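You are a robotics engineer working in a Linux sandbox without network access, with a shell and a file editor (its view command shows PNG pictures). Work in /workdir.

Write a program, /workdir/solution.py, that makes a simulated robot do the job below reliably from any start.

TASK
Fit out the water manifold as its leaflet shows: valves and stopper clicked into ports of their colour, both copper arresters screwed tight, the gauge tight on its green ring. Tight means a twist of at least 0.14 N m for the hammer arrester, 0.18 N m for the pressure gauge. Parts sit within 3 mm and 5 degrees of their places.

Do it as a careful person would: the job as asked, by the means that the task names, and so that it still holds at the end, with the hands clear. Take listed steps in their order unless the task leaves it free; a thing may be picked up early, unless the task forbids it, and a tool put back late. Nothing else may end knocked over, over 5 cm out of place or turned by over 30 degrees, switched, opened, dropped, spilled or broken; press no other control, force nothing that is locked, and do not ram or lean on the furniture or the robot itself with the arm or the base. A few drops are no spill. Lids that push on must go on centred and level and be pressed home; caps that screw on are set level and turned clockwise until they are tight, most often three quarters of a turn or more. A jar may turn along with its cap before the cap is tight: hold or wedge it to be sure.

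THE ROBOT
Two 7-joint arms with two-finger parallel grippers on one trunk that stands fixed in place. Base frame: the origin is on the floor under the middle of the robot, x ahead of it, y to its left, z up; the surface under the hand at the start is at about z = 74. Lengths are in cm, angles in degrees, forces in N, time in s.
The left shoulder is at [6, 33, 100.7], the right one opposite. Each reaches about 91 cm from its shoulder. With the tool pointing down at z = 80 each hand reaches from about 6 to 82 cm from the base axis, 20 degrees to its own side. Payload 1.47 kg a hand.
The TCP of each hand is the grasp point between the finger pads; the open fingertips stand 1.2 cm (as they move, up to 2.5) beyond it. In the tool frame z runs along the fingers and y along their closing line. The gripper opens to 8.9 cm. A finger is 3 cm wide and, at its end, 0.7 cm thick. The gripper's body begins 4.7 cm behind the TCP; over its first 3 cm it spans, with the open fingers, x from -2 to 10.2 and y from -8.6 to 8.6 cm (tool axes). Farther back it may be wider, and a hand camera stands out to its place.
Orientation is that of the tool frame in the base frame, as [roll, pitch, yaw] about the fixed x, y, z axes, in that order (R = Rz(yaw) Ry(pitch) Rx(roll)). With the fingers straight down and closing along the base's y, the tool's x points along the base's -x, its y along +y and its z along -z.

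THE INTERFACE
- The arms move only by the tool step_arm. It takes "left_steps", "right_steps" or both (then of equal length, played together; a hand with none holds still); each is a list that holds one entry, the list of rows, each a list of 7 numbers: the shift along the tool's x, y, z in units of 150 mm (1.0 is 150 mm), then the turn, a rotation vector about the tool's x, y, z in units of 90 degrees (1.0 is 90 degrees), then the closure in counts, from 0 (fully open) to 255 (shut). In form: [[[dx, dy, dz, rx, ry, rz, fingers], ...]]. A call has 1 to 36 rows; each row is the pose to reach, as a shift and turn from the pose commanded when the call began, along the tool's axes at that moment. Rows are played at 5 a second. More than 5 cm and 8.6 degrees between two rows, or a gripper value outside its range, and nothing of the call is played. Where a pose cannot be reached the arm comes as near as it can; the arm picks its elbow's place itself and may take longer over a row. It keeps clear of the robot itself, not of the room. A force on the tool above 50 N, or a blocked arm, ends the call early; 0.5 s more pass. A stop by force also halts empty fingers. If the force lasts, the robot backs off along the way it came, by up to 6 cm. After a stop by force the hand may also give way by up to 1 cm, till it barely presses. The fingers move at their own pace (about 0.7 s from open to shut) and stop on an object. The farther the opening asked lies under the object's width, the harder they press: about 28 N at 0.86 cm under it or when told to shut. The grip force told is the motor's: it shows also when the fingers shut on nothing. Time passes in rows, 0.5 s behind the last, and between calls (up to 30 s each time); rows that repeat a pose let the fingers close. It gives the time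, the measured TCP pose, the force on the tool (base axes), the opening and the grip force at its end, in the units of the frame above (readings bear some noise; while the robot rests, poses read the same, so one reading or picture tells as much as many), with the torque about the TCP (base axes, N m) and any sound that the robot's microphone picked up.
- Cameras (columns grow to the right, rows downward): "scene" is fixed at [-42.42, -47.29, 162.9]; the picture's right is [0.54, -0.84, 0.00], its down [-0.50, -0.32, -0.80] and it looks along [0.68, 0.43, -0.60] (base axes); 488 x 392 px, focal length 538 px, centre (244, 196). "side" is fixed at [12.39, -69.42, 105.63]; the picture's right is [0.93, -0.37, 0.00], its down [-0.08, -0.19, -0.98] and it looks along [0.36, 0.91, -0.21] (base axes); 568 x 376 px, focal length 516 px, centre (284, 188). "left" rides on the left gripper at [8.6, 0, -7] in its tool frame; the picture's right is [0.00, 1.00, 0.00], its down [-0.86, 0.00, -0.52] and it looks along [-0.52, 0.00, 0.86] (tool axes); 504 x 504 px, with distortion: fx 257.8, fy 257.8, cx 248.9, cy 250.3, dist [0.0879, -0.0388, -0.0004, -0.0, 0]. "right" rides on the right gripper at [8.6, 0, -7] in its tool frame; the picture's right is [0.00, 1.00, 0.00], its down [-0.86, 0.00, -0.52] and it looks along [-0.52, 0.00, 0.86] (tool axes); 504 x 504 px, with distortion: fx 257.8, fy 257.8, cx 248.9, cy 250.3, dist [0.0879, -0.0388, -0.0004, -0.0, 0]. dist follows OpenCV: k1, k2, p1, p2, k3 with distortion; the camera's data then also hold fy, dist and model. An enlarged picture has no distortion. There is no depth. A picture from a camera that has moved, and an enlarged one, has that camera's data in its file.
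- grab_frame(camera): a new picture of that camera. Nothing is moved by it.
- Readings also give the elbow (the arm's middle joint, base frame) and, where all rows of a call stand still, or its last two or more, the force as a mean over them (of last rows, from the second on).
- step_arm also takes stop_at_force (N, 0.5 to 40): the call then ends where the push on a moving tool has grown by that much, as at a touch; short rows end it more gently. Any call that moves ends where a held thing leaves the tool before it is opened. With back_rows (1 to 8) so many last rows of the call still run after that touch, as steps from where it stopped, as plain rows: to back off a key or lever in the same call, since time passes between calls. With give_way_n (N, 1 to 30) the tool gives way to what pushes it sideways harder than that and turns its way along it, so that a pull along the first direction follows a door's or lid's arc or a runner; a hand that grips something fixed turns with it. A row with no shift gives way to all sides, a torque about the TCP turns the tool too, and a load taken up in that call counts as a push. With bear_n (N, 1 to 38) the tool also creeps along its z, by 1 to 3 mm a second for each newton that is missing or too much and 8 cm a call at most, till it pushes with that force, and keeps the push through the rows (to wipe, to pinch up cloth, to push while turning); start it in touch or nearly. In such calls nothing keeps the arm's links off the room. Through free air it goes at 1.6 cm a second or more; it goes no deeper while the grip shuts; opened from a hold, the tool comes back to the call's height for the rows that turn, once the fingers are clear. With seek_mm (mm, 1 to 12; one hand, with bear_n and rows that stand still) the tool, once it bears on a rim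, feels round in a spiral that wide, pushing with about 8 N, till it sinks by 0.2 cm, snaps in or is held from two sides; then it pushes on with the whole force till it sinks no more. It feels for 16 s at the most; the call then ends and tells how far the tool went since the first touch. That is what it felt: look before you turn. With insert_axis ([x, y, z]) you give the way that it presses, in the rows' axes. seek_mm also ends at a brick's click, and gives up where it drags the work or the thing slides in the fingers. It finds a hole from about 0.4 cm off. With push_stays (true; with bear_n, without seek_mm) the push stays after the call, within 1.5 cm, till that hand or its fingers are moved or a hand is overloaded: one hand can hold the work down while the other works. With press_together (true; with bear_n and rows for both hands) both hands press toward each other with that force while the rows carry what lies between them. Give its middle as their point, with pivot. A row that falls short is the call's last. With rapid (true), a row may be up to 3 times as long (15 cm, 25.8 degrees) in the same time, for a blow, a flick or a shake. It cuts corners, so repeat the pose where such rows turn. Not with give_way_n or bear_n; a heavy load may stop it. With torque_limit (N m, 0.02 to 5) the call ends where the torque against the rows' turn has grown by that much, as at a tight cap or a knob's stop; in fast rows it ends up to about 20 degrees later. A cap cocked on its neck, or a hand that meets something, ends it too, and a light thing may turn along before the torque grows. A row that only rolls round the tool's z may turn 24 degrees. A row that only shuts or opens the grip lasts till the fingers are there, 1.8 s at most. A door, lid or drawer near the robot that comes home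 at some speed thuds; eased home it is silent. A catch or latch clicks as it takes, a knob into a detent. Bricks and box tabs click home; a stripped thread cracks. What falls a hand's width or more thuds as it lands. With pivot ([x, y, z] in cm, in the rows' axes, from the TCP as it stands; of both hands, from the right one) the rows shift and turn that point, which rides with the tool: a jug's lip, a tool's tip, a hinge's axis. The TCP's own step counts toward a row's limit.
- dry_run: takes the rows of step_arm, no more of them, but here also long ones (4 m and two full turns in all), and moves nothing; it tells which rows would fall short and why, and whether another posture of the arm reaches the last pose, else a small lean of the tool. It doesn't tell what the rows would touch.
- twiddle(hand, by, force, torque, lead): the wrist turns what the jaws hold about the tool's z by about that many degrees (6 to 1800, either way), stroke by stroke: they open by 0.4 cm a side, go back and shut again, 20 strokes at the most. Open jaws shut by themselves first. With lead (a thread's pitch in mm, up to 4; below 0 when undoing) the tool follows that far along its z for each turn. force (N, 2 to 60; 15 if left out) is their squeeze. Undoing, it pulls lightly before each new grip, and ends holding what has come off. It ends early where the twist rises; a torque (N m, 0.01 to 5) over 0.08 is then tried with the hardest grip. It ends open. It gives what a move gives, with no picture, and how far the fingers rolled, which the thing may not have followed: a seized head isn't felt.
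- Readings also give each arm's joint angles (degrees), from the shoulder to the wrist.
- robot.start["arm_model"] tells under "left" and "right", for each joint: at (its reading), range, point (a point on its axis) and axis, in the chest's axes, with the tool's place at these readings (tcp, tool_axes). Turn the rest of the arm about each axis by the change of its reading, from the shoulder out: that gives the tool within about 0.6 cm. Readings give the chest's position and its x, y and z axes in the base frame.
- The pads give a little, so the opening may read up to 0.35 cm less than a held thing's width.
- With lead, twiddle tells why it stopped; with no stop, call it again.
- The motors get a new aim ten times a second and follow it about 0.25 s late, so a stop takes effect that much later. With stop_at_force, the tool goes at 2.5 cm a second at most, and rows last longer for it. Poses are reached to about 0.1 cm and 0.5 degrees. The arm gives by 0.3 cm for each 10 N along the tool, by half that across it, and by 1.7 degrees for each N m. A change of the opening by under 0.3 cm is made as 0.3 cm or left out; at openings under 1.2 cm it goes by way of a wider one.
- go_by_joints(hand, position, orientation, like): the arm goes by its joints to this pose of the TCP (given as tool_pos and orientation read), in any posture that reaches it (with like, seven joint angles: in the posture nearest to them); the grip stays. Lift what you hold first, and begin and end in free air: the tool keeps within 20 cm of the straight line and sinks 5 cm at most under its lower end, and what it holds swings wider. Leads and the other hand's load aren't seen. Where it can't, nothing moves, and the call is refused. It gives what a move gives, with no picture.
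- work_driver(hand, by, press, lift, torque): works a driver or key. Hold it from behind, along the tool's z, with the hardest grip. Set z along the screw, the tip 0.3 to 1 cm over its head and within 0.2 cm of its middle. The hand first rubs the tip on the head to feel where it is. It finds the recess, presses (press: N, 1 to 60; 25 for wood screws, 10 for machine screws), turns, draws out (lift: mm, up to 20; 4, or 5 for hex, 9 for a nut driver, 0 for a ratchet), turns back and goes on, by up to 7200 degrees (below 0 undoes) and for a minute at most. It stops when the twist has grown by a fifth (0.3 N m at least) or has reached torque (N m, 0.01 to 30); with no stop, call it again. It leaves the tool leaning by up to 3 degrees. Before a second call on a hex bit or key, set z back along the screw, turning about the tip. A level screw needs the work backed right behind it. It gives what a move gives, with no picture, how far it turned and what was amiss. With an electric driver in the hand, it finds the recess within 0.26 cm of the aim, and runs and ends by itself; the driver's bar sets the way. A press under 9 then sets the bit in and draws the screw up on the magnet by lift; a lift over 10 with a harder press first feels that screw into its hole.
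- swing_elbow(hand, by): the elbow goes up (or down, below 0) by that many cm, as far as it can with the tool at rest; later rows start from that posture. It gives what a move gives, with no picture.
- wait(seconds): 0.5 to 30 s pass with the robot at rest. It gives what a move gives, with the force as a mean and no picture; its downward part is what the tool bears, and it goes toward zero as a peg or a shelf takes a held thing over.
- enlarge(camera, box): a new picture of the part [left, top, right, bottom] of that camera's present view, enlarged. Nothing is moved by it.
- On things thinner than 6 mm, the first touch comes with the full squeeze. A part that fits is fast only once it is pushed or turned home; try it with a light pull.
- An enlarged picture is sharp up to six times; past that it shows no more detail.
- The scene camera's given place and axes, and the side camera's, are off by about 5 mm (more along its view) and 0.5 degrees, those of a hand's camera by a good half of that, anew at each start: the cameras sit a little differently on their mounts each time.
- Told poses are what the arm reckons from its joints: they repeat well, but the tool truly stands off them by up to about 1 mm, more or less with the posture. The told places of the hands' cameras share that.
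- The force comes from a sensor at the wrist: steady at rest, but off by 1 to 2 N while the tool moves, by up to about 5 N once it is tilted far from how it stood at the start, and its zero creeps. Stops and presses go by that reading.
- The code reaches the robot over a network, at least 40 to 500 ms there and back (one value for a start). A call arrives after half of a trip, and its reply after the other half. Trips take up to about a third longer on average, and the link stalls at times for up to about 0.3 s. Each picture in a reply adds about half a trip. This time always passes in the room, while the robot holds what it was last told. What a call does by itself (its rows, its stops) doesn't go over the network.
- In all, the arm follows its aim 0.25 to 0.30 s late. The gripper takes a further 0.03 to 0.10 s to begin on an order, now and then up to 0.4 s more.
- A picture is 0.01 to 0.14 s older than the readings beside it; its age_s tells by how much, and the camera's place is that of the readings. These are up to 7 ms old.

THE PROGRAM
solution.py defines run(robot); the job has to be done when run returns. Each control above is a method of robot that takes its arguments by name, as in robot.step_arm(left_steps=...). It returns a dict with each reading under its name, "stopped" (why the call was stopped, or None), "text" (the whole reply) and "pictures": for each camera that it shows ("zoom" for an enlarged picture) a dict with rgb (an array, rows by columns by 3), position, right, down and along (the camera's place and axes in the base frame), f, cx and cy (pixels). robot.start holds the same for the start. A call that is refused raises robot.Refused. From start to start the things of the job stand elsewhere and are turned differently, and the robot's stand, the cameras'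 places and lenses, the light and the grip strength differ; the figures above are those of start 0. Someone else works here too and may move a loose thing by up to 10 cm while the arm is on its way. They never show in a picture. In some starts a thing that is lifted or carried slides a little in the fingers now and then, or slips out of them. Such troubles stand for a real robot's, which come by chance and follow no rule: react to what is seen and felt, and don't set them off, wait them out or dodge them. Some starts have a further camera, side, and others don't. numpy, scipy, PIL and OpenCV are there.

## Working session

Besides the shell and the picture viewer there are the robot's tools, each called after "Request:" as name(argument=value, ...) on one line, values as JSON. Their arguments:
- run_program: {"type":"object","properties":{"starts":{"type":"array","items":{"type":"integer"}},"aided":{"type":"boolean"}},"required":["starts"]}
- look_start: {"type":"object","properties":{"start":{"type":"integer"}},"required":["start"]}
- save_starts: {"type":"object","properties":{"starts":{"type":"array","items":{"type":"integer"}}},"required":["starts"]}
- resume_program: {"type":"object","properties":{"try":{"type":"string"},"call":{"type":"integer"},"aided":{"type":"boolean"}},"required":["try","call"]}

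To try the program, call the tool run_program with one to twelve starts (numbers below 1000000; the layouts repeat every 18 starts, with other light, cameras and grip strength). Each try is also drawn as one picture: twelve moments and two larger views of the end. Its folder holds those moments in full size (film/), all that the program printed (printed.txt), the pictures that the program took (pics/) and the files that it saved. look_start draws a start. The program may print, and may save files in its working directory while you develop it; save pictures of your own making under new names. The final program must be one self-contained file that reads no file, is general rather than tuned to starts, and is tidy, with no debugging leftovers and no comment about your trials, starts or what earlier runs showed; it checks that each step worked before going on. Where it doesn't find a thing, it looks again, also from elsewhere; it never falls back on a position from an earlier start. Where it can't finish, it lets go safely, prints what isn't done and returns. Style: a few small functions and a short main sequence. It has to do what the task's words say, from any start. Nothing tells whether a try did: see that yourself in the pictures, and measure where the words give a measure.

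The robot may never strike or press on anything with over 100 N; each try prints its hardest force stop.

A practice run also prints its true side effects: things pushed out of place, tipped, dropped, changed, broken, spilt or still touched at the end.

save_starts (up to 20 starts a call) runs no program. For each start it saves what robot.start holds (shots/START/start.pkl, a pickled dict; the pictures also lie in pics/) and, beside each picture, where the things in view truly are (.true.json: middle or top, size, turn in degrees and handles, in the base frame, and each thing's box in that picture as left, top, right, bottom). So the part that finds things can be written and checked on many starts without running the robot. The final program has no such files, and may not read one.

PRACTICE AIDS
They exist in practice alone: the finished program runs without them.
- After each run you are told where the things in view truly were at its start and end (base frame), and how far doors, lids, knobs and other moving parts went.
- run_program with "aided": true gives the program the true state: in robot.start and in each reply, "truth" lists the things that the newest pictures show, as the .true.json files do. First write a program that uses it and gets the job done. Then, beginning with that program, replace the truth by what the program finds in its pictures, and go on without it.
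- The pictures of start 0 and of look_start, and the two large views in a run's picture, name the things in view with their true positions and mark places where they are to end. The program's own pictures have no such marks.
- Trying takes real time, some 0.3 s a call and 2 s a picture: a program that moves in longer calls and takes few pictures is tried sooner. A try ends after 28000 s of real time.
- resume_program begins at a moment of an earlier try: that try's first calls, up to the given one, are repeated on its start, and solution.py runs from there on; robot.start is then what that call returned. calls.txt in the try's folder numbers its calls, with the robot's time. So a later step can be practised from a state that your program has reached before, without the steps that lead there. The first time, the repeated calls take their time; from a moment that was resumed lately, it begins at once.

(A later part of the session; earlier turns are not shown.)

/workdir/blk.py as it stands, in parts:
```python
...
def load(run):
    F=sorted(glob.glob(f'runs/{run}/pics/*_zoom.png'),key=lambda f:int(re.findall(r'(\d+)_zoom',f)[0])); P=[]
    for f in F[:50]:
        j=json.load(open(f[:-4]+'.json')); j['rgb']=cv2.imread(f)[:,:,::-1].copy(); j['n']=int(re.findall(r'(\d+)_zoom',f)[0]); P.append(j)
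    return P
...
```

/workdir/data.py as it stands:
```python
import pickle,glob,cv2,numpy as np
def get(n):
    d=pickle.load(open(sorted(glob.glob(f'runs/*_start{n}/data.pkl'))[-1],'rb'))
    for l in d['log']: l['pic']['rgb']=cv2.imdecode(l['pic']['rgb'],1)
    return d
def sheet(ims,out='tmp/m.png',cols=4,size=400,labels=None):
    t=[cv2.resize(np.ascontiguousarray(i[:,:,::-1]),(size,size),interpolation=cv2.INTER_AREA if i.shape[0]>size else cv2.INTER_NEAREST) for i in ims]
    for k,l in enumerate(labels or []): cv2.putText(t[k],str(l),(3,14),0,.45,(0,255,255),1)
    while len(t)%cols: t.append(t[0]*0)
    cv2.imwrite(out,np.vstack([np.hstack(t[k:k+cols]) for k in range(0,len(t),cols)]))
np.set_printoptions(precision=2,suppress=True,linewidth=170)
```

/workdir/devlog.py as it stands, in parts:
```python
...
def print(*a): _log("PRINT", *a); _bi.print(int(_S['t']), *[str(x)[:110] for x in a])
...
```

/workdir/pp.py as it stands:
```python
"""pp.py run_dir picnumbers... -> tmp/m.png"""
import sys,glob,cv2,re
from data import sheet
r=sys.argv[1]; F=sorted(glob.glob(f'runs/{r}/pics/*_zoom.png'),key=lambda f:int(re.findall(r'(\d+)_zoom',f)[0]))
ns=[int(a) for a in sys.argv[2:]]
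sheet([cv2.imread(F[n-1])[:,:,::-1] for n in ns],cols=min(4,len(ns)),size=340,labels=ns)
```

Request:
run_program(starts=[180013,180015,180016,198001,216005,234006,252009,270011,288012,306014])

```text
start 180013: the program ran to its end; ended at 1241 s after 744 calls; force stops 0; side effects: none; picture: runs/036_start180013/film.png
truly, at the start (base frame, cm): sealing ring middle [24.2, -3.6, 74.4], turned 177.0 degrees; valve cartridge middle [34.4, 46.9, 75.4], turned -2.0 degrees; valve cartridge middle [50.3, 36.1, 75.3], turned 19.0 degrees; valve cartridge middle [27.9, 5.4, 75.3], turned -109.0 degrees; blanking stopper middle [36.7, 37.3, 75.2], turned 120.0 degrees; valve cartridge middle [36.1, 10.3, 75.5], turned 122.0 degrees; valve cartridge middle [48.3, 44.7, 75.4], turned -134.0 degrees; valve cartridge middle [25.5, 40.3, 75.4], turned -126.0 degrees; valve cartridge middle [18.8, 11.7, 75.4], turned -123.0 degrees; hammer arrester middle [34.1, -10.9, 75.3], turned 142.0 degrees; hammer arrester middle [23.4, -9.9, 75.3], turned 41.0 degrees; pressure gauge middle [35.2, -1.8, 76.2], turned -14.0 degrees; leaflet middle [70.8, 25.2, 87.3], turned -78.0 degrees; key tin middle [50.0, -29.0, 74.8], turned -87.0 degrees; valve block middle [28.3, 23.5, 75.0], turned -90.0 degrees; green mailer left inner wall middle [35.0, -29.1, 74.1], turned to 0.0 degrees (shut 90.0, open 0.0)
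truly, at the end (base frame, cm): sealing ring middle [42.5, 1.3, 79.0], turned -154.0 degrees; valve cartridge middle [42.6, 12.4, 80.4], turned -143.0 degrees; valve cartridge middle [49.4, 28.0, 80.4], turned 104.0 degrees; valve cartridge middle [42.6, 17.6, 80.4], turned -88.0 degrees; blanking stopper middle [49.4, 17.6, 79.8], turned -142.0 degrees; valve cartridge middle [49.4, 12.4, 80.4], turned -37.0 degrees; valve cartridge middle [42.6, 28.0, 80.4], turned -97.0 degrees; valve cartridge middle [42.6, 22.8, 80.4], turned -97.0 degrees; valve cartridge middle [49.4, 22.8, 80.4], turned -104.0 degrees; hammer arrester middle [42.6, 6.6, 82.5], turned -171.0 degrees; hammer arrester middle [49.4, 6.6, 82.5], turned 146.0 degrees; pressure gauge middle [42.6, 1.2, 81.6], turned 24.0 degrees; green mailer left front ear middle [26.0, -36.9, 74.1], turned to -0.0 degrees (shut 90.0, open 0.0); valve block middle [28.3, 23.5, 75.0], turned -90.0 degrees; green mailer left wall top middle [35.0, -32.5, 74.1], turned to 0.0 degrees (shut 90.0, open 0.0); green mailer left outer wall middle [35.0, -36.0, 74.1], turned to -0.0 degrees (shut 90.0, open 0.0)
truly, parts that move: green mailer left inner wall turns from 90 (shut) to 0 (open) degrees: 0 at the start, 0 to 0 on the way, 0 at the end; green mailer left front ear turns from 90 (shut) to 0 (open) degrees: -0 at the start, -0 to -0 on the way, -0 at the end; green mailer left wall top turns from 90 (shut) to 0 (open) degrees: 0 at the start, 0 to 0 on the way, 0 at the end; green mailer left outer wall turns from 90 (shut) to 0 (open) degrees: -0 at the start, -0 to -0 on the way, -0 at the end; green mailer left back ear turns from 90 (shut) to 0 (open) degrees: 0 at the start, 0 to 0 on the way, 0 at the end
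red valve, attempt 1: the fingers met something at the red valve
red valve, attempt 2: the fingers met something at the red valve
blue valve, attempt 1: the blue valve slipped out of the fingers

start 180015: the program ran to its end; ended at 1320 s after 711 calls; force stops 2, the hardest at 50 N; side effects: none; picture: runs/036_start180015/film.png
truly, at the start (base frame, cm): sealing ring middle [44.2, 43.3, 74.4], turned -176.0 degrees; valve cartridge middle [40.1, 3.4, 75.4], turned -13.0 degrees; valve cartridge middle [48.8, 38.2, 75.3], turned 151.0 degrees; valve cartridge middle [62.0, 33.1, 75.3], turned -130.0 degrees; blanking stopper middle [35.5, 15.5, 75.2], turned -114.0 degrees; valve cartridge middle [54.3, 32.0, 75.3], turned 83.0 degrees; valve cartridge middle [47.2, 4.7, 75.4], turned -9.0 degrees; valve cartridge middle [49.8, 15.6, 75.3], turned 162.0 degrees; valve cartridge middle [35.3, 26.5, 75.4], turned -91.0 degrees; hammer arrester middle [49.0, -19.9, 75.3], turned 167.0 degrees; hammer arrester middle [47.7, -3.9, 75.3], turned -172.0 degrees; pressure gauge middle [38.9, -8.0, 76.2], turned -87.0 degrees; valve block middle [43.3, 18.5, 75.0], turned -90.0 degrees; green mailer left inner wall middle [50.0, -34.1, 74.1], turned to 0.0 degrees (shut 90.0, open 0.0)
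truly, at the end (base frame, cm): sealing ring middle [57.6, -3.7, 79.0], turned 108.0 degrees; valve cartridge middle [57.6, 23.0, 80.4], turned 109.0 degrees; valve cartridge middle [64.4, 17.8, 80.4], turned -121.0 degrees; valve cartridge middle [57.6, 12.6, 80.4], turned -114.0 degrees; blanking stopper middle [64.4, 12.6, 79.8], turned -174.0 degrees; valve cartridge middle [64.4, 23.0, 80.4], turned 22.0 degrees; valve cartridge middle [57.6, 17.8, 80.4], turned 158.0 degrees; valve cartridge middle [57.6, 7.4, 80.4], turned -83.0 degrees; valve cartridge middle [64.4, 7.4, 80.4], turned 150.0 degrees; hammer arrester middle [57.6, 1.6, 82.5], turned -160.0 degrees; hammer arrester middle [64.4, 1.6, 82.5], turned 160.0 degrees; pressure gauge middle [57.6, -3.8, 81.6], turned -169.0 degrees
truly, parts that move: green mailer left inner wall turns from 90 (shut) to 0 (open) degrees: 0 at the start, 0 to 0 on the way, 0 at the end; green mailer left wall top turns from 90 (shut) to 0 (open) degrees: 0 at the start, 0 to 0 on the way, 0 at the end; green mailer left front ear turns from 90 (shut) to 0 (open) degrees: -0 at the start, -0 to -0 on the way, -0 at the end; green mailer left outer wall turns from 90 (shut) to 0 (open) degrees: -0 at the start, -0 to -0 on the way, -0 at the end; green mailer left back ear turns from 90 (shut) to 0 (open) degrees: 0 at the start, 0 to 0 on the way, 0 at the end
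blue valve, attempt 1: there is no way to take the blue valve the right way round

start 180016: the program ran to its end; ended at 1519 s after 731 calls; force stops 1, the hardest at 50 N; side effects: none; picture: runs/036_start180016/film.png
truly, at the start (base frame, cm): sealing ring middle [45.6, -2.6, 74.4], turned -87.0 degrees; valve cartridge middle [61.0, 20.2, 75.4], turned -116.0 degrees; valve cartridge middle [45.2, 7.5, 75.3], turned 167.0 degrees; valve cartridge middle [60.6, 14.4, 75.3], turned 166.0 degrees; blanking stopper middle [49.3, 34.4, 75.2], turned -132.0 degrees; valve cartridge middle [57.4, 5.0, 75.4], turned 177.0 degrees; valve cartridge middle [44.7, 14.2, 75.4], turned 162.0 degrees; valve cartridge middle [64.7, 28.1, 75.8], turned 62.0 degrees; valve cartridge middle [59.9, 39.2, 75.4], turned 166.0 degrees; hammer arrester middle [56.9, -3.7, 75.3], turned -7.0 degrees; hammer arrester middle [50.6, 3.2, 75.3], turned -8.0 degrees; pressure gauge middle [58.3, -12.1, 76.2], turned 13.0 degrees; valve block middle [53.3, 18.5, 75.0], turned -90.0 degrees
truly, at the end (base frame, cm): sealing ring middle [67.6, -3.7, 79.0], turned -11.0 degrees; valve cartridge middle [67.6, 12.6, 80.4], turned 172.0 degrees; valve cartridge middle [74.4, 17.8, 80.4], turned -160.0 degrees; valve cartridge middle [67.6, 7.4, 80.4], turned 173.0 degrees; blanking stopper middle [74.4, 12.6, 79.8], turned -157.0 degrees; valve cartridge middle [74.4, 7.4, 80.4], turned 141.0 degrees; valve cartridge middle [67.6, 23.0, 80.4], turned -119.0 degrees; valve cartridge middle [67.6, 17.8, 80.4], turned -126.0 degrees; valve cartridge middle [74.4, 23.0, 80.4], turned -105.0 degrees; hammer arrester middle [74.4, 1.6, 82.5], turned 10.0 degrees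; hammer arrester middle [67.6, 1.6, 82.5], turned 25.0 degrees; pressure gauge middle [67.6, -3.8, 81.6], turned 34.0 degrees; side window middle [-10.0, 55.6, 108.5], slid to -0.0 (shut 0.0, open 30.0)
truly, parts that move: side window slides from 0 (shut) to 300 (open) mm: -0 at the start, -0 to -0 on the way, -0 at the end; green mailer left inner wall turns from 90 (shut) to 0 (open) degrees: 0 at the start, 0 to 0 on the way, 0 at the end; green mailer left wall top turns from 90 (shut) to 0 (open) degrees: 0 at the start, 0 to 0 on the way, 0 at the end; green mailer left front ear turns from 90 (shut) to 0 (open) degrees: -0 at the start, -0 to -0 on the way, -0 at the end; green mailer left outer wall turns from 90 (shut) to 0 (open) degrees: -0 at the start, -0 to -0 on the way, -0 at the end

start 198001: the program ran to its end; ended at 1440 s after 729 calls; force stops 0; side effects: none; picture: runs/036_start198001/film.png
truly, at the start (base frame, cm): sealing ring middle [41.9, -8.5, 74.4], turned -89.0 degrees; valve cartridge middle [54.5, 35.2, 75.4], turned -41.0 degrees; valve cartridge middle [39.7, 32.5, 75.3], turned 71.0 degrees; valve cartridge middle [33.2, -2.1, 75.3], turned -144.0 degrees; blanking stopper middle [50.0, 41.5, 75.2], turned 161.0 degrees; valve cartridge middle [46.2, 24.4, 75.5], turned -166.0 degrees; valve cartridge middle [48.3, -1.2, 76.2], turned -16.0 degrees; valve cartridge middle [41.1, 43.5, 75.4], turned -144.0 degrees; valve cartridge middle [31.2, 22.9, 75.3], turned 173.0 degrees; hammer arrester middle [41.4, 1.5, 77.9], turned -100.0 degrees; hammer arrester middle [48.9, -15.3, 75.3], turned -119.0 degrees; pressure gauge middle [34.3, -10.8, 76.2], turned 47.0 degrees; valve block middle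 [38.3, 18.5, 75.0], turned -90.0 degrees; green mailer left inner wall middle [45.0, -34.1, 74.1], turned to 0.0 degrees (shut 90.0, open 0.0); green mailer left wall top middle [45.0, -37.5, 74.1], turned to 0.0 degrees (shut 90.0, open 0.0); key tin middle [60.0, -34.0, 74.8], turned -87.0 degrees
truly, at the end (base frame, cm): sealing ring middle [52.6, -3.7, 79.0], turned -75.0 degrees; valve cartridge middle [52.6, 17.8, 80.4], turned 67.0 degrees; valve cartridge middle [59.4, 7.4, 80.4], turned 129.0 degrees; valve cartridge middle [52.6, 23.0, 80.4], turned -104.0 degrees; blanking stopper middle [59.4, 12.6, 79.8], turned 166.0 degrees; valve cartridge middle [59.4, 17.8, 80.4], turned -97.0 degrees; valve cartridge middle [52.6, 7.4, 80.4], turned -112.0 degrees; valve cartridge middle [52.6, 12.6, 80.4], turned -53.0 degrees; valve cartridge middle [59.4, 23.0, 80.4], turned 171.0 degrees; hammer arrester middle [52.6, 1.6, 82.5], turned -104.0 degrees; hammer arrester middle [59.4, 1.6, 82.5], turned 145.0 degrees; pressure gauge middle [52.6, -3.8, 81.6], turned 101.0 degrees
truly, parts that move: green mailer left inner wall turns from 90 (shut) to 0 (open) degrees: 0 at the start, 0 to 0 on the way, 0 at the end; green mailer left wall top turns from 90 (shut) to 0 (open) degrees: 0 at the start, 0 to 0 on the way, 0 at the end; green mailer left outer wall turns from 90 (shut) to 0 (open) degrees: -0 at the start, -0 to -0 on the way, -0 at the end; green mailer left front ear turns from 90 (shut) to 0 (open) degrees: -0 at the start, -0 to -0 on the way, -0 at the end

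start 216005: the program ran to its end; ended at 1418 s after 692 calls; force stops 0; side effects: none; picture: runs/036_start216005/film.png
truly, at the start (base frame, cm): sealing ring middle [37.0, 36.0, 74.4], turned -93.0 degrees; valve cartridge middle [50.5, 25.8, 76.0], turned -111.0 degrees; valve cartridge middle [50.5, 20.5, 75.3], turned 97.0 degrees; valve cartridge middle [53.8, 3.9, 77.1], turned 94.0 degrees; blanking stopper middle [36.5, 4.2, 75.2], turned -171.0 degrees; valve cartridge middle [43.2, 39.8, 75.3], turned 116.0 degrees; valve cartridge middle [40.6, 21.3, 76.9], turned -132.0 degrees; valve cartridge middle [53.0, -17.0, 75.4], turned 116.0 degrees; valve cartridge middle [51.5, 33.2, 75.3], turned -141.0 degrees; hammer arrester middle [55.3, 40.2, 75.3], turned 15.0 degrees; hammer arrester middle [49.0, -6.4, 75.3], turned -24.0 degrees; pressure gauge middle [42.9, -2.4, 76.2], turned -89.0 degrees; valve block middle [43.3, 18.5, 75.0], turned -90.0 degrees
truly, at the end (base frame, cm): sealing ring middle [57.5, -3.8, 79.0], turned 145.0 degrees; valve cartridge middle [57.6, 17.8, 80.4], turned 128.0 degrees; valve cartridge middle [64.4, 17.8, 80.4], turned -66.0 degrees; valve cartridge middle [57.6, 23.0, 80.4], turned 125.0 degrees; blanking stopper middle [64.4, 12.6, 79.8], turned 166.0 degrees; valve cartridge middle [64.4, 7.4, 80.4], turned 74.0 degrees; valve cartridge middle [57.6, 7.4, 80.4], turned 168.0 degrees; valve cartridge middle [57.6, 12.6, 80.4], turned -74.0 degrees; valve cartridge middle [64.4, 23.0, 80.4], turned 98.0 degrees; hammer arrester middle [64.4, 1.6, 82.5], turned -20.0 degrees; hammer arrester middle [57.6, 1.6, 82.5], turned -4.0 degrees; pressure gauge middle [57.6, -3.8,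 81.6], turned -40.0 degrees
truly, parts that move: green mailer left inner wall turns from 90 (shut) to 0 (open) degrees: 0 at the start, 0 to 0 on the way, 0 at the end; green mailer left wall top turns from 90 (shut) to 0 (open) degrees: 0 at the start, 0 to 0 on the way, 0 at the end; green mailer left front ear turns from 90 (shut) to 0 (open) degrees: -0 at the start, -0 to -0 on the way, -0 at the end; green mailer left outer wall turns from 90 (shut) to 0 (open) degrees: -0 at the start, -0 to -0 on the way, -0 at the end; green mailer left back ear turns from 90 (shut) to 0 (open) degrees: 0 at the start, 0 to 0 on the way, 0 at the end; green mailer left lid wing turns from 90 (shut) to 0 (open) degrees: 0 at the start, 0 to 0 on the way, 0 at the end

start 234006: the program ran to its end; ended at 1415 s after 763 calls; force stops 1, the hardest at 50 N; side effects: none; picture: runs/036_start234006/film.png
truly, at the start (base frame, cm): sealing ring middle [44.1, -2.7, 74.4], turned 33.0 degrees; valve cartridge middle [63.9, 38.8, 75.4], turned 69.0 degrees; valve cartridge middle [41.3, 25.4, 75.3], turned 171.0 degrees; valve cartridge middle [64.3, -4.3, 75.3], turned -85.0 degrees; blanking stopper middle [41.3, -4.6, 75.1], turned -140.0 degrees; valve cartridge middle [55.5, 44.0, 75.3], turned -94.0 degrees; valve cartridge middle [42.3, 10.6, 75.4], turned -69.0 degrees; valve cartridge middle [48.6, 41.7, 75.4], turned -49.0 degrees; valve cartridge middle [55.7, 11.8, 75.3], turned -174.0 degrees; hammer arrester middle [51.0, 5.2, 75.3], turned -94.0 degrees; hammer arrester middle [56.2, 18.4, 75.3], turned 1.0 degrees; pressure gauge middle [62.2, -9.5, 76.2], turned 96.0 degrees; valve block middle [48.3, 23.5, 75.0], turned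 -90.0 degrees; green mailer left inner wall middle [55.0, -29.1, 74.1], turned to 0.0 degrees (shut 90.0, open 0.0); green mailer left wall top middle [55.0, -32.5, 74.1], turned to 0.0 degrees (shut 90.0, open 0.0); green mailer left front ear middle [46.0, -36.9, 74.1], turned to -0.0 degrees (shut 90.0, open 0.0)
truly, at the end (base frame, cm): sealing ring middle [62.6, 1.3, 79.0], turned 79.0 degrees; valve cartridge middle [62.6, 22.8, 80.4], turned -165.0 degrees; valve cartridge middle [69.4, 22.8, 80.4], turned 113.0 degrees; valve cartridge middle [62.6, 12.4, 80.4], turned 159.0 degrees; blanking stopper middle [69.4, 17.6, 79.8], turned 112.0 degrees; valve cartridge middle [69.4, 28.1, 80.4], turned 141.0 degrees; valve cartridge middle [62.6, 28.0, 80.4], turned 96.0 degrees; valve cartridge middle [62.6, 17.6, 80.4], turned -84.0 degrees; valve cartridge middle [69.4, 12.4, 80.4], turned -113.0 degrees; hammer arrester middle [62.6, 6.6, 82.5], turned -3.0 degrees; hammer arrester middle [69.4, 6.6, 82.5], turned 148.0 degrees; pressure gauge middle [62.6, 1.2, 81.6], turned 149.0 degrees
truly, parts that move: green mailer left inner wall turns from 90 (shut) to 0 (open) degrees: 0 at the start, 0 to 0 on the way, 0 at the end; green mailer left wall top turns from 90 (shut) to 0 (open) degrees: 0 at the start, 0 to 0 on the way, 0 at the end; green mailer left front ear turns from 90 (shut) to 0 (open) degrees: -0 at the start, -0 to -0 on the way, -0 at the end; green mailer left outer wall turns from 90 (shut) to 0 (open) degrees: -0 at the start, -0 to -0 on the way, -0 at the end; green mailer left back ear turns from 90 (shut) to 0 (open) degrees: 0 at the start, 0 to 0 on the way, 0 at the end

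start 252009: the program ran to its end; ended at 1480 s after 760 calls; force stops 0; side effects: none; picture: runs/036_start252009/film.png
truly, at the start (base frame, cm): sealing ring middle [37.3, -13.2, 74.4], turned -57.0 degrees; valve cartridge middle [42.2, 20.1, 75.9], turned -176.0 degrees; valve cartridge middle [52.8, 33.7, 75.4], turned -17.0 degrees; valve cartridge middle [32.7, 35.6, 75.3], turned 130.0 degrees; blanking stopper middle [26.0, 16.6, 75.2], turned 170.0 degrees; valve cartridge middle [44.0, 31.8, 75.4], turned -68.0 degrees; valve cartridge middle [27.3, 1.8, 75.4], turned 84.0 degrees; valve cartridge middle [36.3, -23.2, 75.4], turned 61.0 degrees; valve cartridge middle [40.6, -2.1, 75.3], turned -180.0 degrees; hammer arrester middle [34.7, 0.8, 75.3], turned -148.0 degrees; hammer arrester middle [23.9, 8.2, 75.3], turned -29.0 degrees; pressure gauge middle [24.5, -6.0, 76.2], turned -130.0 degrees; valve block middle [33.3, 18.5, 75.0], turned -90.0 degrees; key tin middle [55.0, -34.0, 74.8], turned -87.0 degrees; leaflet middle [79.8, 13.3, 87.3], turned -89.0 degrees; green mailer left inner wall middle [40.0, -34.1, 74.1], turned to 0.0 degrees (shut 90.0, open 0.0)
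truly, at the end (base frame, cm): sealing ring middle [47.6, -3.7, 79.0], turned -41.0 degrees; valve cartridge middle [47.6, 12.6, 80.4], turned -125.0 degrees; valve cartridge middle [54.4, 7.4, 80.4], turned 81.0 degrees; valve cartridge middle [47.6, 7.4, 80.4], turned -149.0 degrees; blanking stopper middle [54.4, 12.6, 79.8], turned -112.0 degrees; valve cartridge middle [54.4, 23.0, 80.4], turned -97.0 degrees; valve cartridge middle [47.6, 23.0, 80.4], turned -119.0 degrees; valve cartridge middle [47.6, 17.8, 80.4], turned -164.0 degrees; valve cartridge middle [54.4, 17.8, 80.4], turned -112.0 degrees; hammer arrester middle [54.4, 1.6, 82.5], turned -81.0 degrees; hammer arrester middle [16.1, 15.5, 5.8], turned -22.0 degrees; pressure gauge middle [24.5, -6.0, 76.2], turned -130.0 degrees; green mailer left front ear middle [31.0, -41.9, 74.1], turned to -0.0 degrees (shut 90.0, open 0.0)
truly, parts that move: green mailer left inner wall turns from 90 (shut) to 0 (open) degrees: 0 at the start, 0 to 0 on the way, 0 at the end; green mailer left wall top turns from 90 (shut) to 0 (open) degrees: 0 at the start, 0 to 0 on the way, 0 at the end; green mailer left front ear turns from 90 (shut) to 0 (open) degrees: -0 at the start, -0 to -0 on the way, -0 at the end; green mailer left outer wall turns from 90 (shut) to 0 (open) degrees: -0 at the start, -0 to -0 on the way, -0 at the end; green mailer left back ear turns from 90 (shut) to 0 (open) degrees: 0 at the start, 0 to 0 on the way, 0 at the end; green mailer left lid wing turns from 90 (shut) to 0 (open) degrees: 0 at the start, 0 to 0 on the way, 0 at the end
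arrester, attempt 1: the arrester slipped out of the fingers
Stopped: no arrester was found. Not fitted: arrester, gauge

start 270011: the program ran to its end; ended at 1105 s after 660 calls; force stops 0; side effects: none; picture: runs/036_start270011/film.png
truly, at the start (base frame, cm): sealing ring middle [51.0, 16.8, 74.4], turned -96.0 degrees; valve cartridge middle [54.0, 7.0, 77.1], turned 152.0 degrees; valve cartridge middle [41.6, 41.9, 75.4], turned 37.0 degrees; valve cartridge middle [56.3, 43.1, 75.3], turned 163.0 degrees; blanking stopper middle [34.7, 32.5, 75.1], turned 176.0 degrees; valve cartridge middle [38.5, 2.3, 75.3], turned 4.0 degrees; valve cartridge middle [35.8, 23.9, 75.4], turned -111.0 degrees; valve cartridge middle [60.8, -4.3, 75.3], turned -86.0 degrees; valve cartridge middle [47.6, 9.2, 75.4], turned -178.0 degrees; hammer arrester middle [45.3, 48.4, 75.3], turned -75.0 degrees; hammer arrester middle [48.7, 1.8, 75.3], turned 2.0 degrees; pressure gauge middle [45.5, -9.3, 76.2], turned 53.0 degrees; valve block middle [43.3, 23.5, 75.0], turned -90.0 degrees; leaflet middle [84.0, 2.4, 87.3], turned -82.0 degrees
truly, at the end (base frame, cm): sealing ring middle [57.6, 1.3, 79.0], turned -96.0 degrees; valve cartridge middle [57.6, 28.0, 80.4], turned -156.0 degrees; valve cartridge middle [64.4, 12.4, 80.4], turned -157.0 degrees; valve cartridge middle [57.6, 12.4, 80.4], turned 89.0 degrees; blanking stopper middle [64.4, 17.6, 79.8], turned 23.0 degrees; valve cartridge middle [64.3, 28.0, 80.4], turned 179.0 degrees; valve cartridge middle [57.6, 22.8, 80.4], turned -142.0 degrees; valve cartridge middle [57.6, 17.6, 80.4], turned 157.0 degrees; valve cartridge middle [64.4, 22.8, 80.4], turned -120.0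 degrees; hammer arrester middle [57.6, 6.6, 82.5], turned 143.0 degrees; hammer arrester middle [64.4, 6.6, 82.5], turned -5.0 degrees; pressure gauge middle [57.6, 1.2, 81.6], turned 107.0 degrees
truly, parts that move: green mailer left inner wall turns from 90 (shut) to 0 (open) degrees: 0 at the start, 0 to 0 on the way, 0 at the end; green mailer left wall top turns from 90 (shut) to 0 (open) degrees: 0 at the start, 0 to 0 on the way, 0 at the end; green mailer left front ear turns from 90 (shut) to 0 (open) degrees: -0 at the start, -0 to -0 on the way, -0 at the end; green mailer left outer wall turns from 90 (shut) to 0 (open) degrees: -0 at the start, -0 to -0 on the way, -0 at the end
red valve, attempt 1: the red valve was not gripped well

start 288012: the program ran to its end; ended at 1162 s after 681 calls; force stops 0; side effects: none; picture: runs/036_start288012/film.png
truly, at the start (base frame, cm): sealing ring middle [22.5, 3.1, 74.4], turned 116.0 degrees; valve cartridge middle [23.3, 0.6, 75.3], turned -26.0 degrees; valve cartridge middle [35.3, 36.5, 75.3], turned -74.0 degrees; valve cartridge middle [38.8, -6.0, 76.2], turned -38.0 degrees; blanking stopper middle [24.0, -16.3, 75.2], turned -164.0 degrees; valve cartridge middle [28.0, 40.7, 75.3], turned -169.0 degrees; valve cartridge middle [39.4, 4.0, 77.1], turned -3.0 degrees; valve cartridge middle [20.2, 31.9, 75.4], turned 118.0 degrees; valve cartridge middle [32.4, -15.0, 75.4], turned -110.0 degrees; hammer arrester middle [35.2, 8.9, 75.3], turned -11.0 degrees; hammer arrester middle [30.7, -0.4, 75.3], turned -147.0 degrees; pressure gauge middle [44.9, -16.1, 76.2], turned -36.0 degrees; valve block middle [28.3, 18.5, 75.0], turned -90.0 degrees; key tin middle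 [50.0, -34.0, 74.8], turned -87.0 degrees; leaflet middle [70.8, 1.3, 87.3], turned -103.0 degrees; green mailer left inner wall middle [35.0, -34.1, 74.1], turned to 0.0 degrees (shut 90.0, open 0.0)
truly, at the end (base frame, cm): sealing ring middle [42.6, -3.8, 79.0], turned 134.0 degrees; valve cartridge middle [42.6, 12.6, 80.4], turned -157.0 degrees; valve cartridge middle [49.4, 23.0, 80.4], turned -38.0 degrees; valve cartridge middle [42.6, 17.8, 80.4], turned 89.0 degrees; blanking stopper middle [49.4, 12.6, 79.8], turned -78.0 degrees; valve cartridge middle [49.4, 17.8, 80.4], turned -39.0 degrees; valve cartridge middle [42.6, 23.0, 80.4], turned 28.0 degrees; valve cartridge middle [42.6, 7.4, 80.4], turned -150.0 degrees; valve cartridge middle [49.4, 7.4, 80.4], turned -74.0 degrees; hammer arrester middle [42.6, 1.6, 82.5], turned 146.0 degrees; hammer arrester middle [49.4, 1.6, 82.5], turned 146.0 degrees; pressure gauge middle [42.6, -3.8, 81.6], turned 16.0 degrees; green mailer left front ear middle [26.0, -41.9, 74.1], turned to -0.0 degrees (shut 90.0, open 0.0); green mailer left inner wall middle [35.0, -34.1, 74.1], turned to 0.0 degrees (shut 90.0, open 0.0); green mailer left wall top middle [35.0, -37.5, 74.1], turned to 0.0 degrees (shut 90.0, open 0.0)
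truly, parts that move: green mailer left inner wall turns from 90 (shut) to 0 (open) degrees: 0 at the start, 0 to 0 on the way, 0 at the end; green mailer left wall top turns from 90 (shut) to 0 (open) degrees: 0 at the start, 0 to 0 on the way, 0 at the end; green mailer left front ear turns from 90 (shut) to 0 (open) degrees: -0 at the start, -0 to -0 on the way, -0 at the end; green mailer left outer wall turns from 90 (shut) to 0 (open) degrees: -0 at the start, -0 to -0 on the way, -0 at the end; green mailer left back ear turns from 90 (shut) to 0 (open) degrees: 0 at the start, 0 to 0 on the way, 0 at the end

start 306014: the program ran to its end; ended at 1236 s after 698 calls; force stops 0; side effects: none; picture: runs/036_start306014/film.png
truly, at the start (base frame, cm): sealing ring middle [20.3, 20.3, 74.4], turned 100.0 degrees; valve cartridge middle [25.4, 37.6, 75.2], turned 71.0 degrees; valve cartridge middle [34.4, 43.4, 75.3], turned 131.0 degrees; valve cartridge middle [29.3, -10.9, 75.3], turned -168.0 degrees; blanking stopper middle [22.1, 7.7, 75.2], turned -113.0 degrees; valve cartridge middle [49.8, 40.4, 75.4], turned -84.0 degrees; valve cartridge middle [36.5, 25.5, 75.4], turned 94.0 degrees; valve cartridge middle [34.2, -4.6, 75.4], turned 142.0 degrees; valve cartridge middle [21.0, 13.0, 75.4], turned -112.0 degrees; hammer arrester middle [27.9, 5.3, 75.3], turned 146.0 degrees; hammer arrester middle [38.3, -13.2, 75.3], turned 4.0 degrees; pressure gauge middle [35.1, 6.7, 76.2], turned 112.0 degrees; green mailer left inner wall middle [35.0, -29.1, 74.1], turned to 0.0 degrees (shut 90.0, open 0.0); leaflet middle [70.5, 3.9, 87.3], turned -78.0 degrees; key tin middle [50.0, -29.0, 74.8], turned -87.0 degrees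; green mailer left wall top middle [35.0, -32.5, 74.1], turned to 0.0 degrees (shut 90.0, open 0.0)
truly, at the end (base frame, cm): sealing ring middle [42.6, 1.2, 79.0], turned 175.0 degrees; valve cartridge middle [42.6, 22.8, 80.4], turned 67.0 degrees; valve cartridge middle [49.4, 12.4, 80.4], turned -97.0 degrees; valve cartridge middle [42.6, 12.4, 80.4], turned -134.0 degrees; blanking stopper middle [49.4, 17.6, 79.8], turned -91.0 degrees; valve cartridge middle [49.4, 22.8, 80.4], turned 112.0 degrees; valve cartridge middle [42.6, 28.0, 80.4], turned -37.0 degrees; valve cartridge middle [42.6, 17.6, 80.4], turned -134.0 degrees; valve cartridge middle [49.4, 28.0, 80.4], turned -37.0 degrees; hammer arrester middle [42.6, 6.6, 82.5], turned 144.0 degrees; hammer arrester middle [49.4, 6.6, 82.5], turned 86.0 degrees; pressure gauge middle [42.6, 1.2, 81.6], turned 75.0 degrees; green mailer left front ear middle [26.0, -36.9, 74.1], turned to -0.0 degrees (shut 90.0, open 0.0); valve block middle [28.3, 23.5, 75.0], turned -90.0 degrees; green mailer left wall top middle [35.0, -32.5, 74.1], turned to 0.0 degrees (shut 90.0, open 0.0); green mailer left outer wall middle [35.0, -36.0, 74.1], turned to -0.0 degrees (shut 90.0, open 0.0)
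truly, parts that move: green mailer left inner wall turns from 90 (shut) to 0 (open) degrees: 0 at the start, 0 to 0 on the way, 0 at the end; green mailer left wall top turns from 90 (shut) to 0 (open) degrees: 0 at the start, 0 to 0 on the way, 0 at the end; green mailer left front ear turns from 90 (shut) to 0 (open) degrees: -0 at the start, -0 to -0 on the way, -0 at the end; green mailer left outer wall turns from 90 (shut) to 0 (open) degrees: -0 at the start, -0 to -0 on the way, -0 at the end; green mailer left back ear turns from 90 (shut) to 0 (open) degrees: 0 at the start, 0 to 0 on the way, 0 at the end
```

```bash
cd /workdir; ls runs/036_start252009/film; awk '$2+0>=1020 && $2+0<=1200 {printf "%s:%s:%s ", $1,$2,substr($4,1,2)}' runs/036_start252009/calls.txt; python - <<'E'
import glob,re,json
F=sorted(glob.glob('runs/036_start252009/pics/*_zoom.json'),key=lambda f:int(re.findall(r'(\d+)_zoom',f)[0]))
print(); print([(k+1,int(re.findall(r'(\d+)_zoom',f)[0]),round(json.load(open(f))['f'])) for k,f in enumerate(F)][80:125])
E
```

```text
00_0s.png
01_42s.png
02_94s.png
03_143s.png
04_240s.png
05_337s.png
06_527s.png
07_724s.png
08_903s.png
09_1059s.png
10_1304s.png
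11_1480s.png
492:1024.1:st 493:1025.5:st 494:1027.7:st 495:1029.9:st 496:1032.1:st 497:1033.4:st 498:1035.6:st 499:1037.3:st 500:1039.5:st 501:1040.9:st 502:1043.5:st 503:1045.3:st 504:1047.4:st 505:1049.1:st 506:1051.2:st 507:1053.1:st 508:1055.3:st 509:1056.7:st 510:1058.9:st 511:1060.7:st 512:1062.8:st 513:1064.2:st 514:1066.3:st 515:1068.1:st 516:1070.3:st 517:1071.7:st 518:1074.2:st 519:1076.1:st 520:1078.2:st 521:1079.8:st 522:1081.9:st 523:1083.7:st 524:1085.9:st 525:1087.3:st 526:1089.5:st 527:1090.9:st 528:1093.1:st 529:1094.5:st 530:1095.7:st 531:1096.8:st 532:1098.0:st 533:1099.2:st 534:1100.4:st 535:1101.5:st 536:1102.7:st 537:1103.9:st 538:1105.4:st 539:1107.3:st 540:1109.0:st 541:1110.4:go 542:1114.0:st 543:1115.2:st 544:1116.4:st 545:1118.0:st 546:1119.8:st 547:1120.3:en 548:1122.6:go 549:1123.1:en 550:1125.6:go 551:1126.0:en 552:1128.8:go 553:1129.2:en 554:1132.4:go 555:1132.9:en 556:1134.8:go 557:1135.3:en 558:1137.9:go 559:1138.3:en 560:1141.5:go 561:1141.9:en 562:1145.1:go 563:1145.5:en 564:1147.8:go 565:1148.3:en 566:1151.8:go 567:1152.2:en 568:1154.2:go 569:1154.6:en 570:1157.3:go 571:1159.7:go 572:1160.1:en 573:1161.9:go 574:1162.4:en 575:1165.4:go 576:1167.5:go 577:1167.9:en 578:1170.5:go 579:1170.9:en 580:1174.5:go 581:1176.5:go 582:1177.0:en 583:1178.8:go 584:1179.2:en 585:1182.2:go 586:1184.5:go 587:1184.9:en 588:1187.4:go 589:1187.8:en 590:1191.4:go 591:1193.6:go 592:1194.0:en 593:1197.1:go 594:1197.5:en 
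[(81, 452, 686), (82, 475, 794), (83, 477, 794), (84, 480, 1021), (85, 487, 1552), (86, 488, 1145), (87, 496, 978), (88, 498, 978), (89, 500, 834), (90, 502, 777), (91, 505, 1070), (92, 512, 784), (93, 514, 750), (94, 517, 568), (95, 519, 548), (96, 521, 839), (97, 523, 844), (98, 525, 834), (99, 527, 829), (100, 531, 763), (101, 539, 1480), (102, 540, 522), (103, 606, 539), (104, 608, 524), (105, 610, 549), (106, 612, 549), (107, 614, 549), (108, 616, 549), (109, 618, 567), (110, 620, 524), (111, 622, 524), (112, 624, 535), (113, 626, 549), (114, 628, 536), (115, 631, 535), (116, 633, 536), (117, 636, 531), (118, 638, 536), (119, 642, 536), (120, 644, 536), (121, 647, 536), (122, 649, 536), (123, 652, 536), (124, 654, 568), (125, 657, 536)]
```

View /workdir/runs/036_start252009/film.png

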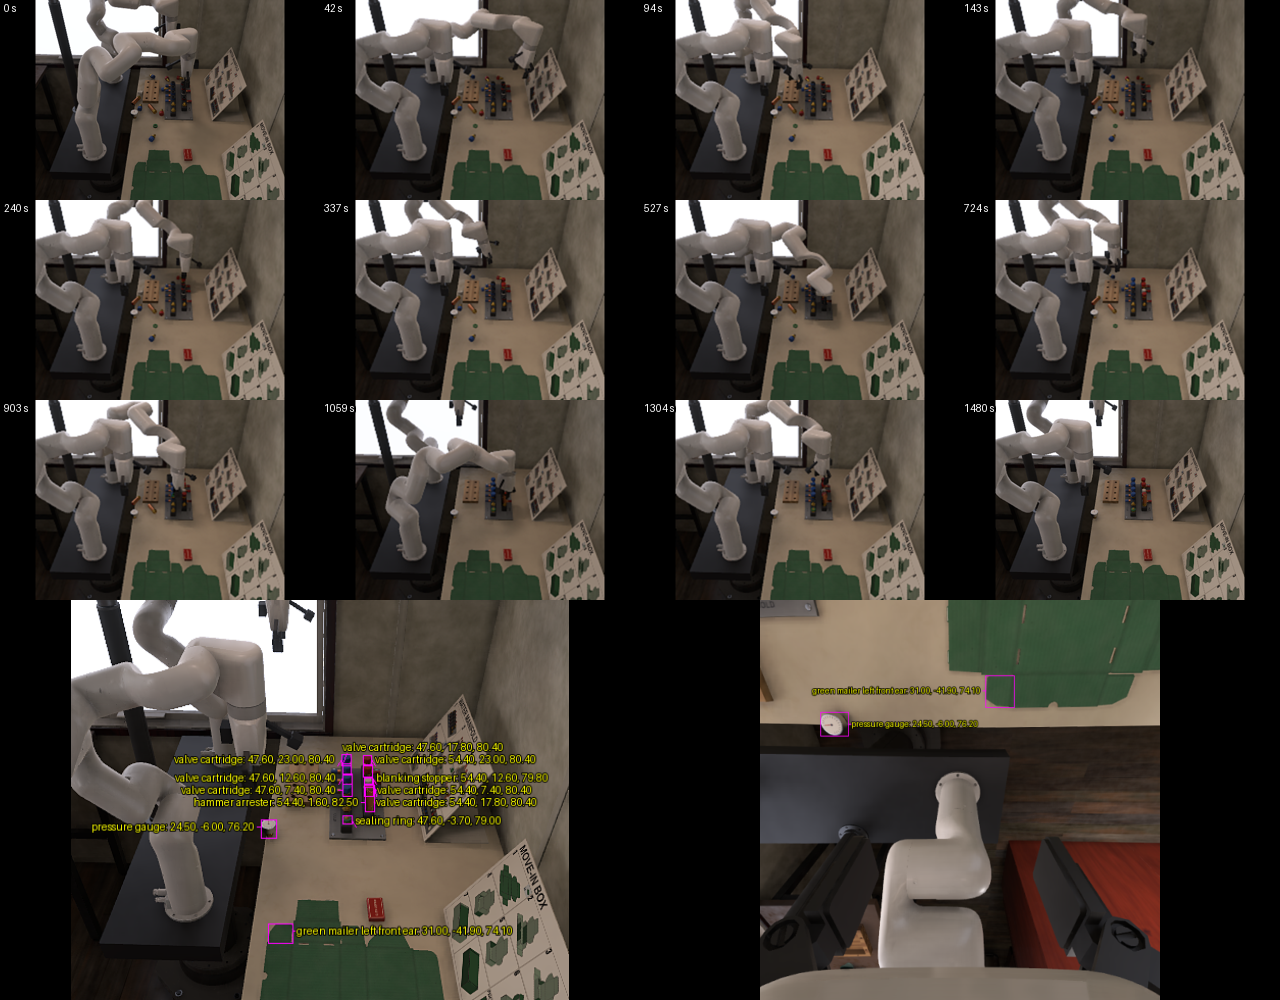

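```bash
cd /workdir && python pp.py 036_start252009 87 88 89 90 91 94 95 96; grep -n enlarge runs/036_start252009/calls.txt | sed -n 87,96p | awk '{printf "%s:%s ", $1,$2}'; echo; awk '$1+0>=448 && $1+0<=470 {printf "%s:%s:%s ", $1,$2,substr($4,1,2)}' runs/036_start252009/calls.txt
```

```text
441:441:915.0 443:443:918.1 445:445:921.2 447:447:923.6 450:450:930.5 457:457:945.5 459:459:948.5 461:461:951.4 463:463:953.7 465:465:956.8 
448:927.1:st 449:930.1:go 450:930.5:en 451:936.0:st 452:937.3:st 453:939.1:st 454:941.0:st 455:943.2:go 456:945.0:st 457:945.5:en 458:948.0:go 459:948.5:en 460:950.9:go 461:951.4:en 462:953.3:go 463:953.7:en 464:956.4:go 465:956.8:en 466:960.0:go 467:960.4:en 468:963.8:go 469:964.2:en 470:966.6:go 
```

View /workdir/tmp/m.png

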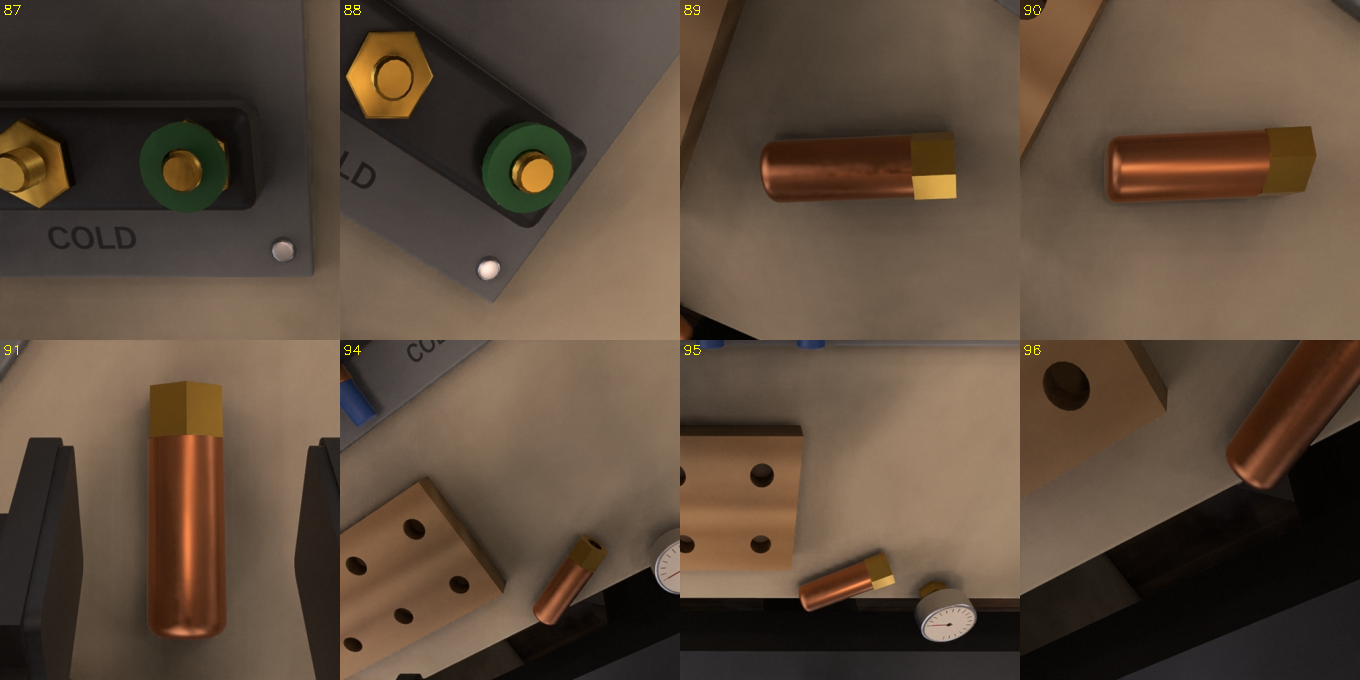

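```bash
cd /workdir && cmp solution.py tmp/final_v7.py && cmp solution.py runs/036_start180013/solution.py && echo same; grep -n -i -E "truth|open\(|debug|trial|start ?[0-9]" solution.py; grep -n "#" solution.py | grep -v -- "-----"; python - <<'E'
from PIL import Image
import glob
m=Image.new('RGB',(5*320,2*300))
for k,d in enumerate(sorted(glob.glob('runs/036_start*'))):
    m.paste(Image.open(sorted(glob.glob(d+'/film/*.png'))[-1]).convert('RGB').crop((100,0,540,400)).resize((320,300)),(320*(k%5),300*(k//5)))
m.save('tmp/ends.png')
E
```

```text
same
80:GIVE = 0.014  # cm for each N of side force
110:    hold: float  # how far from its tip it is gripped
111:    entry: float  # how far its tip goes from the first touch to its seat
112:    twist: float = 0.0  # N m, at which it counts as tight
114:    lean: float = 90.0  # the tilt at which it lies when it has tipped onto its stem
280:        self.limits[0, 1], self.limits[:, 3] = -55, (25, 169)  # beyond these the robot takes postures of its own
342:        self.dead_ends = []  # postures to which, or down from which, there was no way
```

View /workdir/tmp/ends.png

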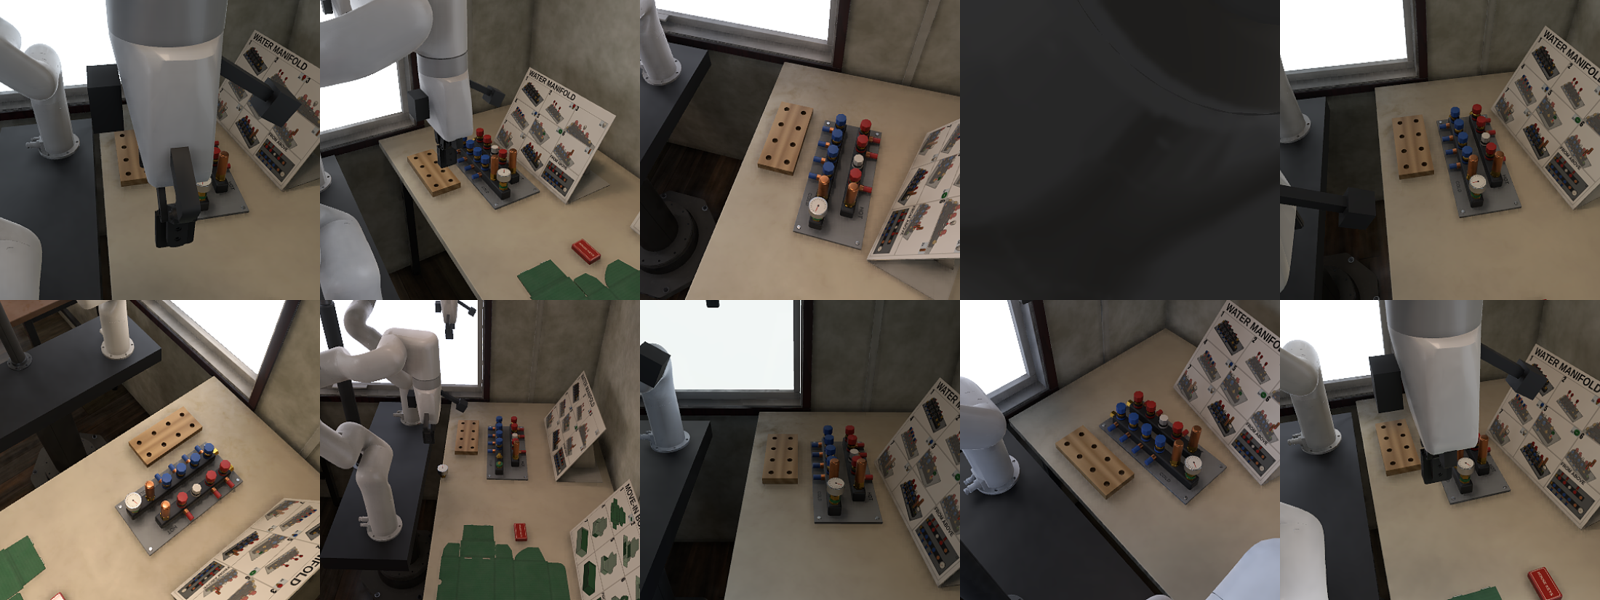

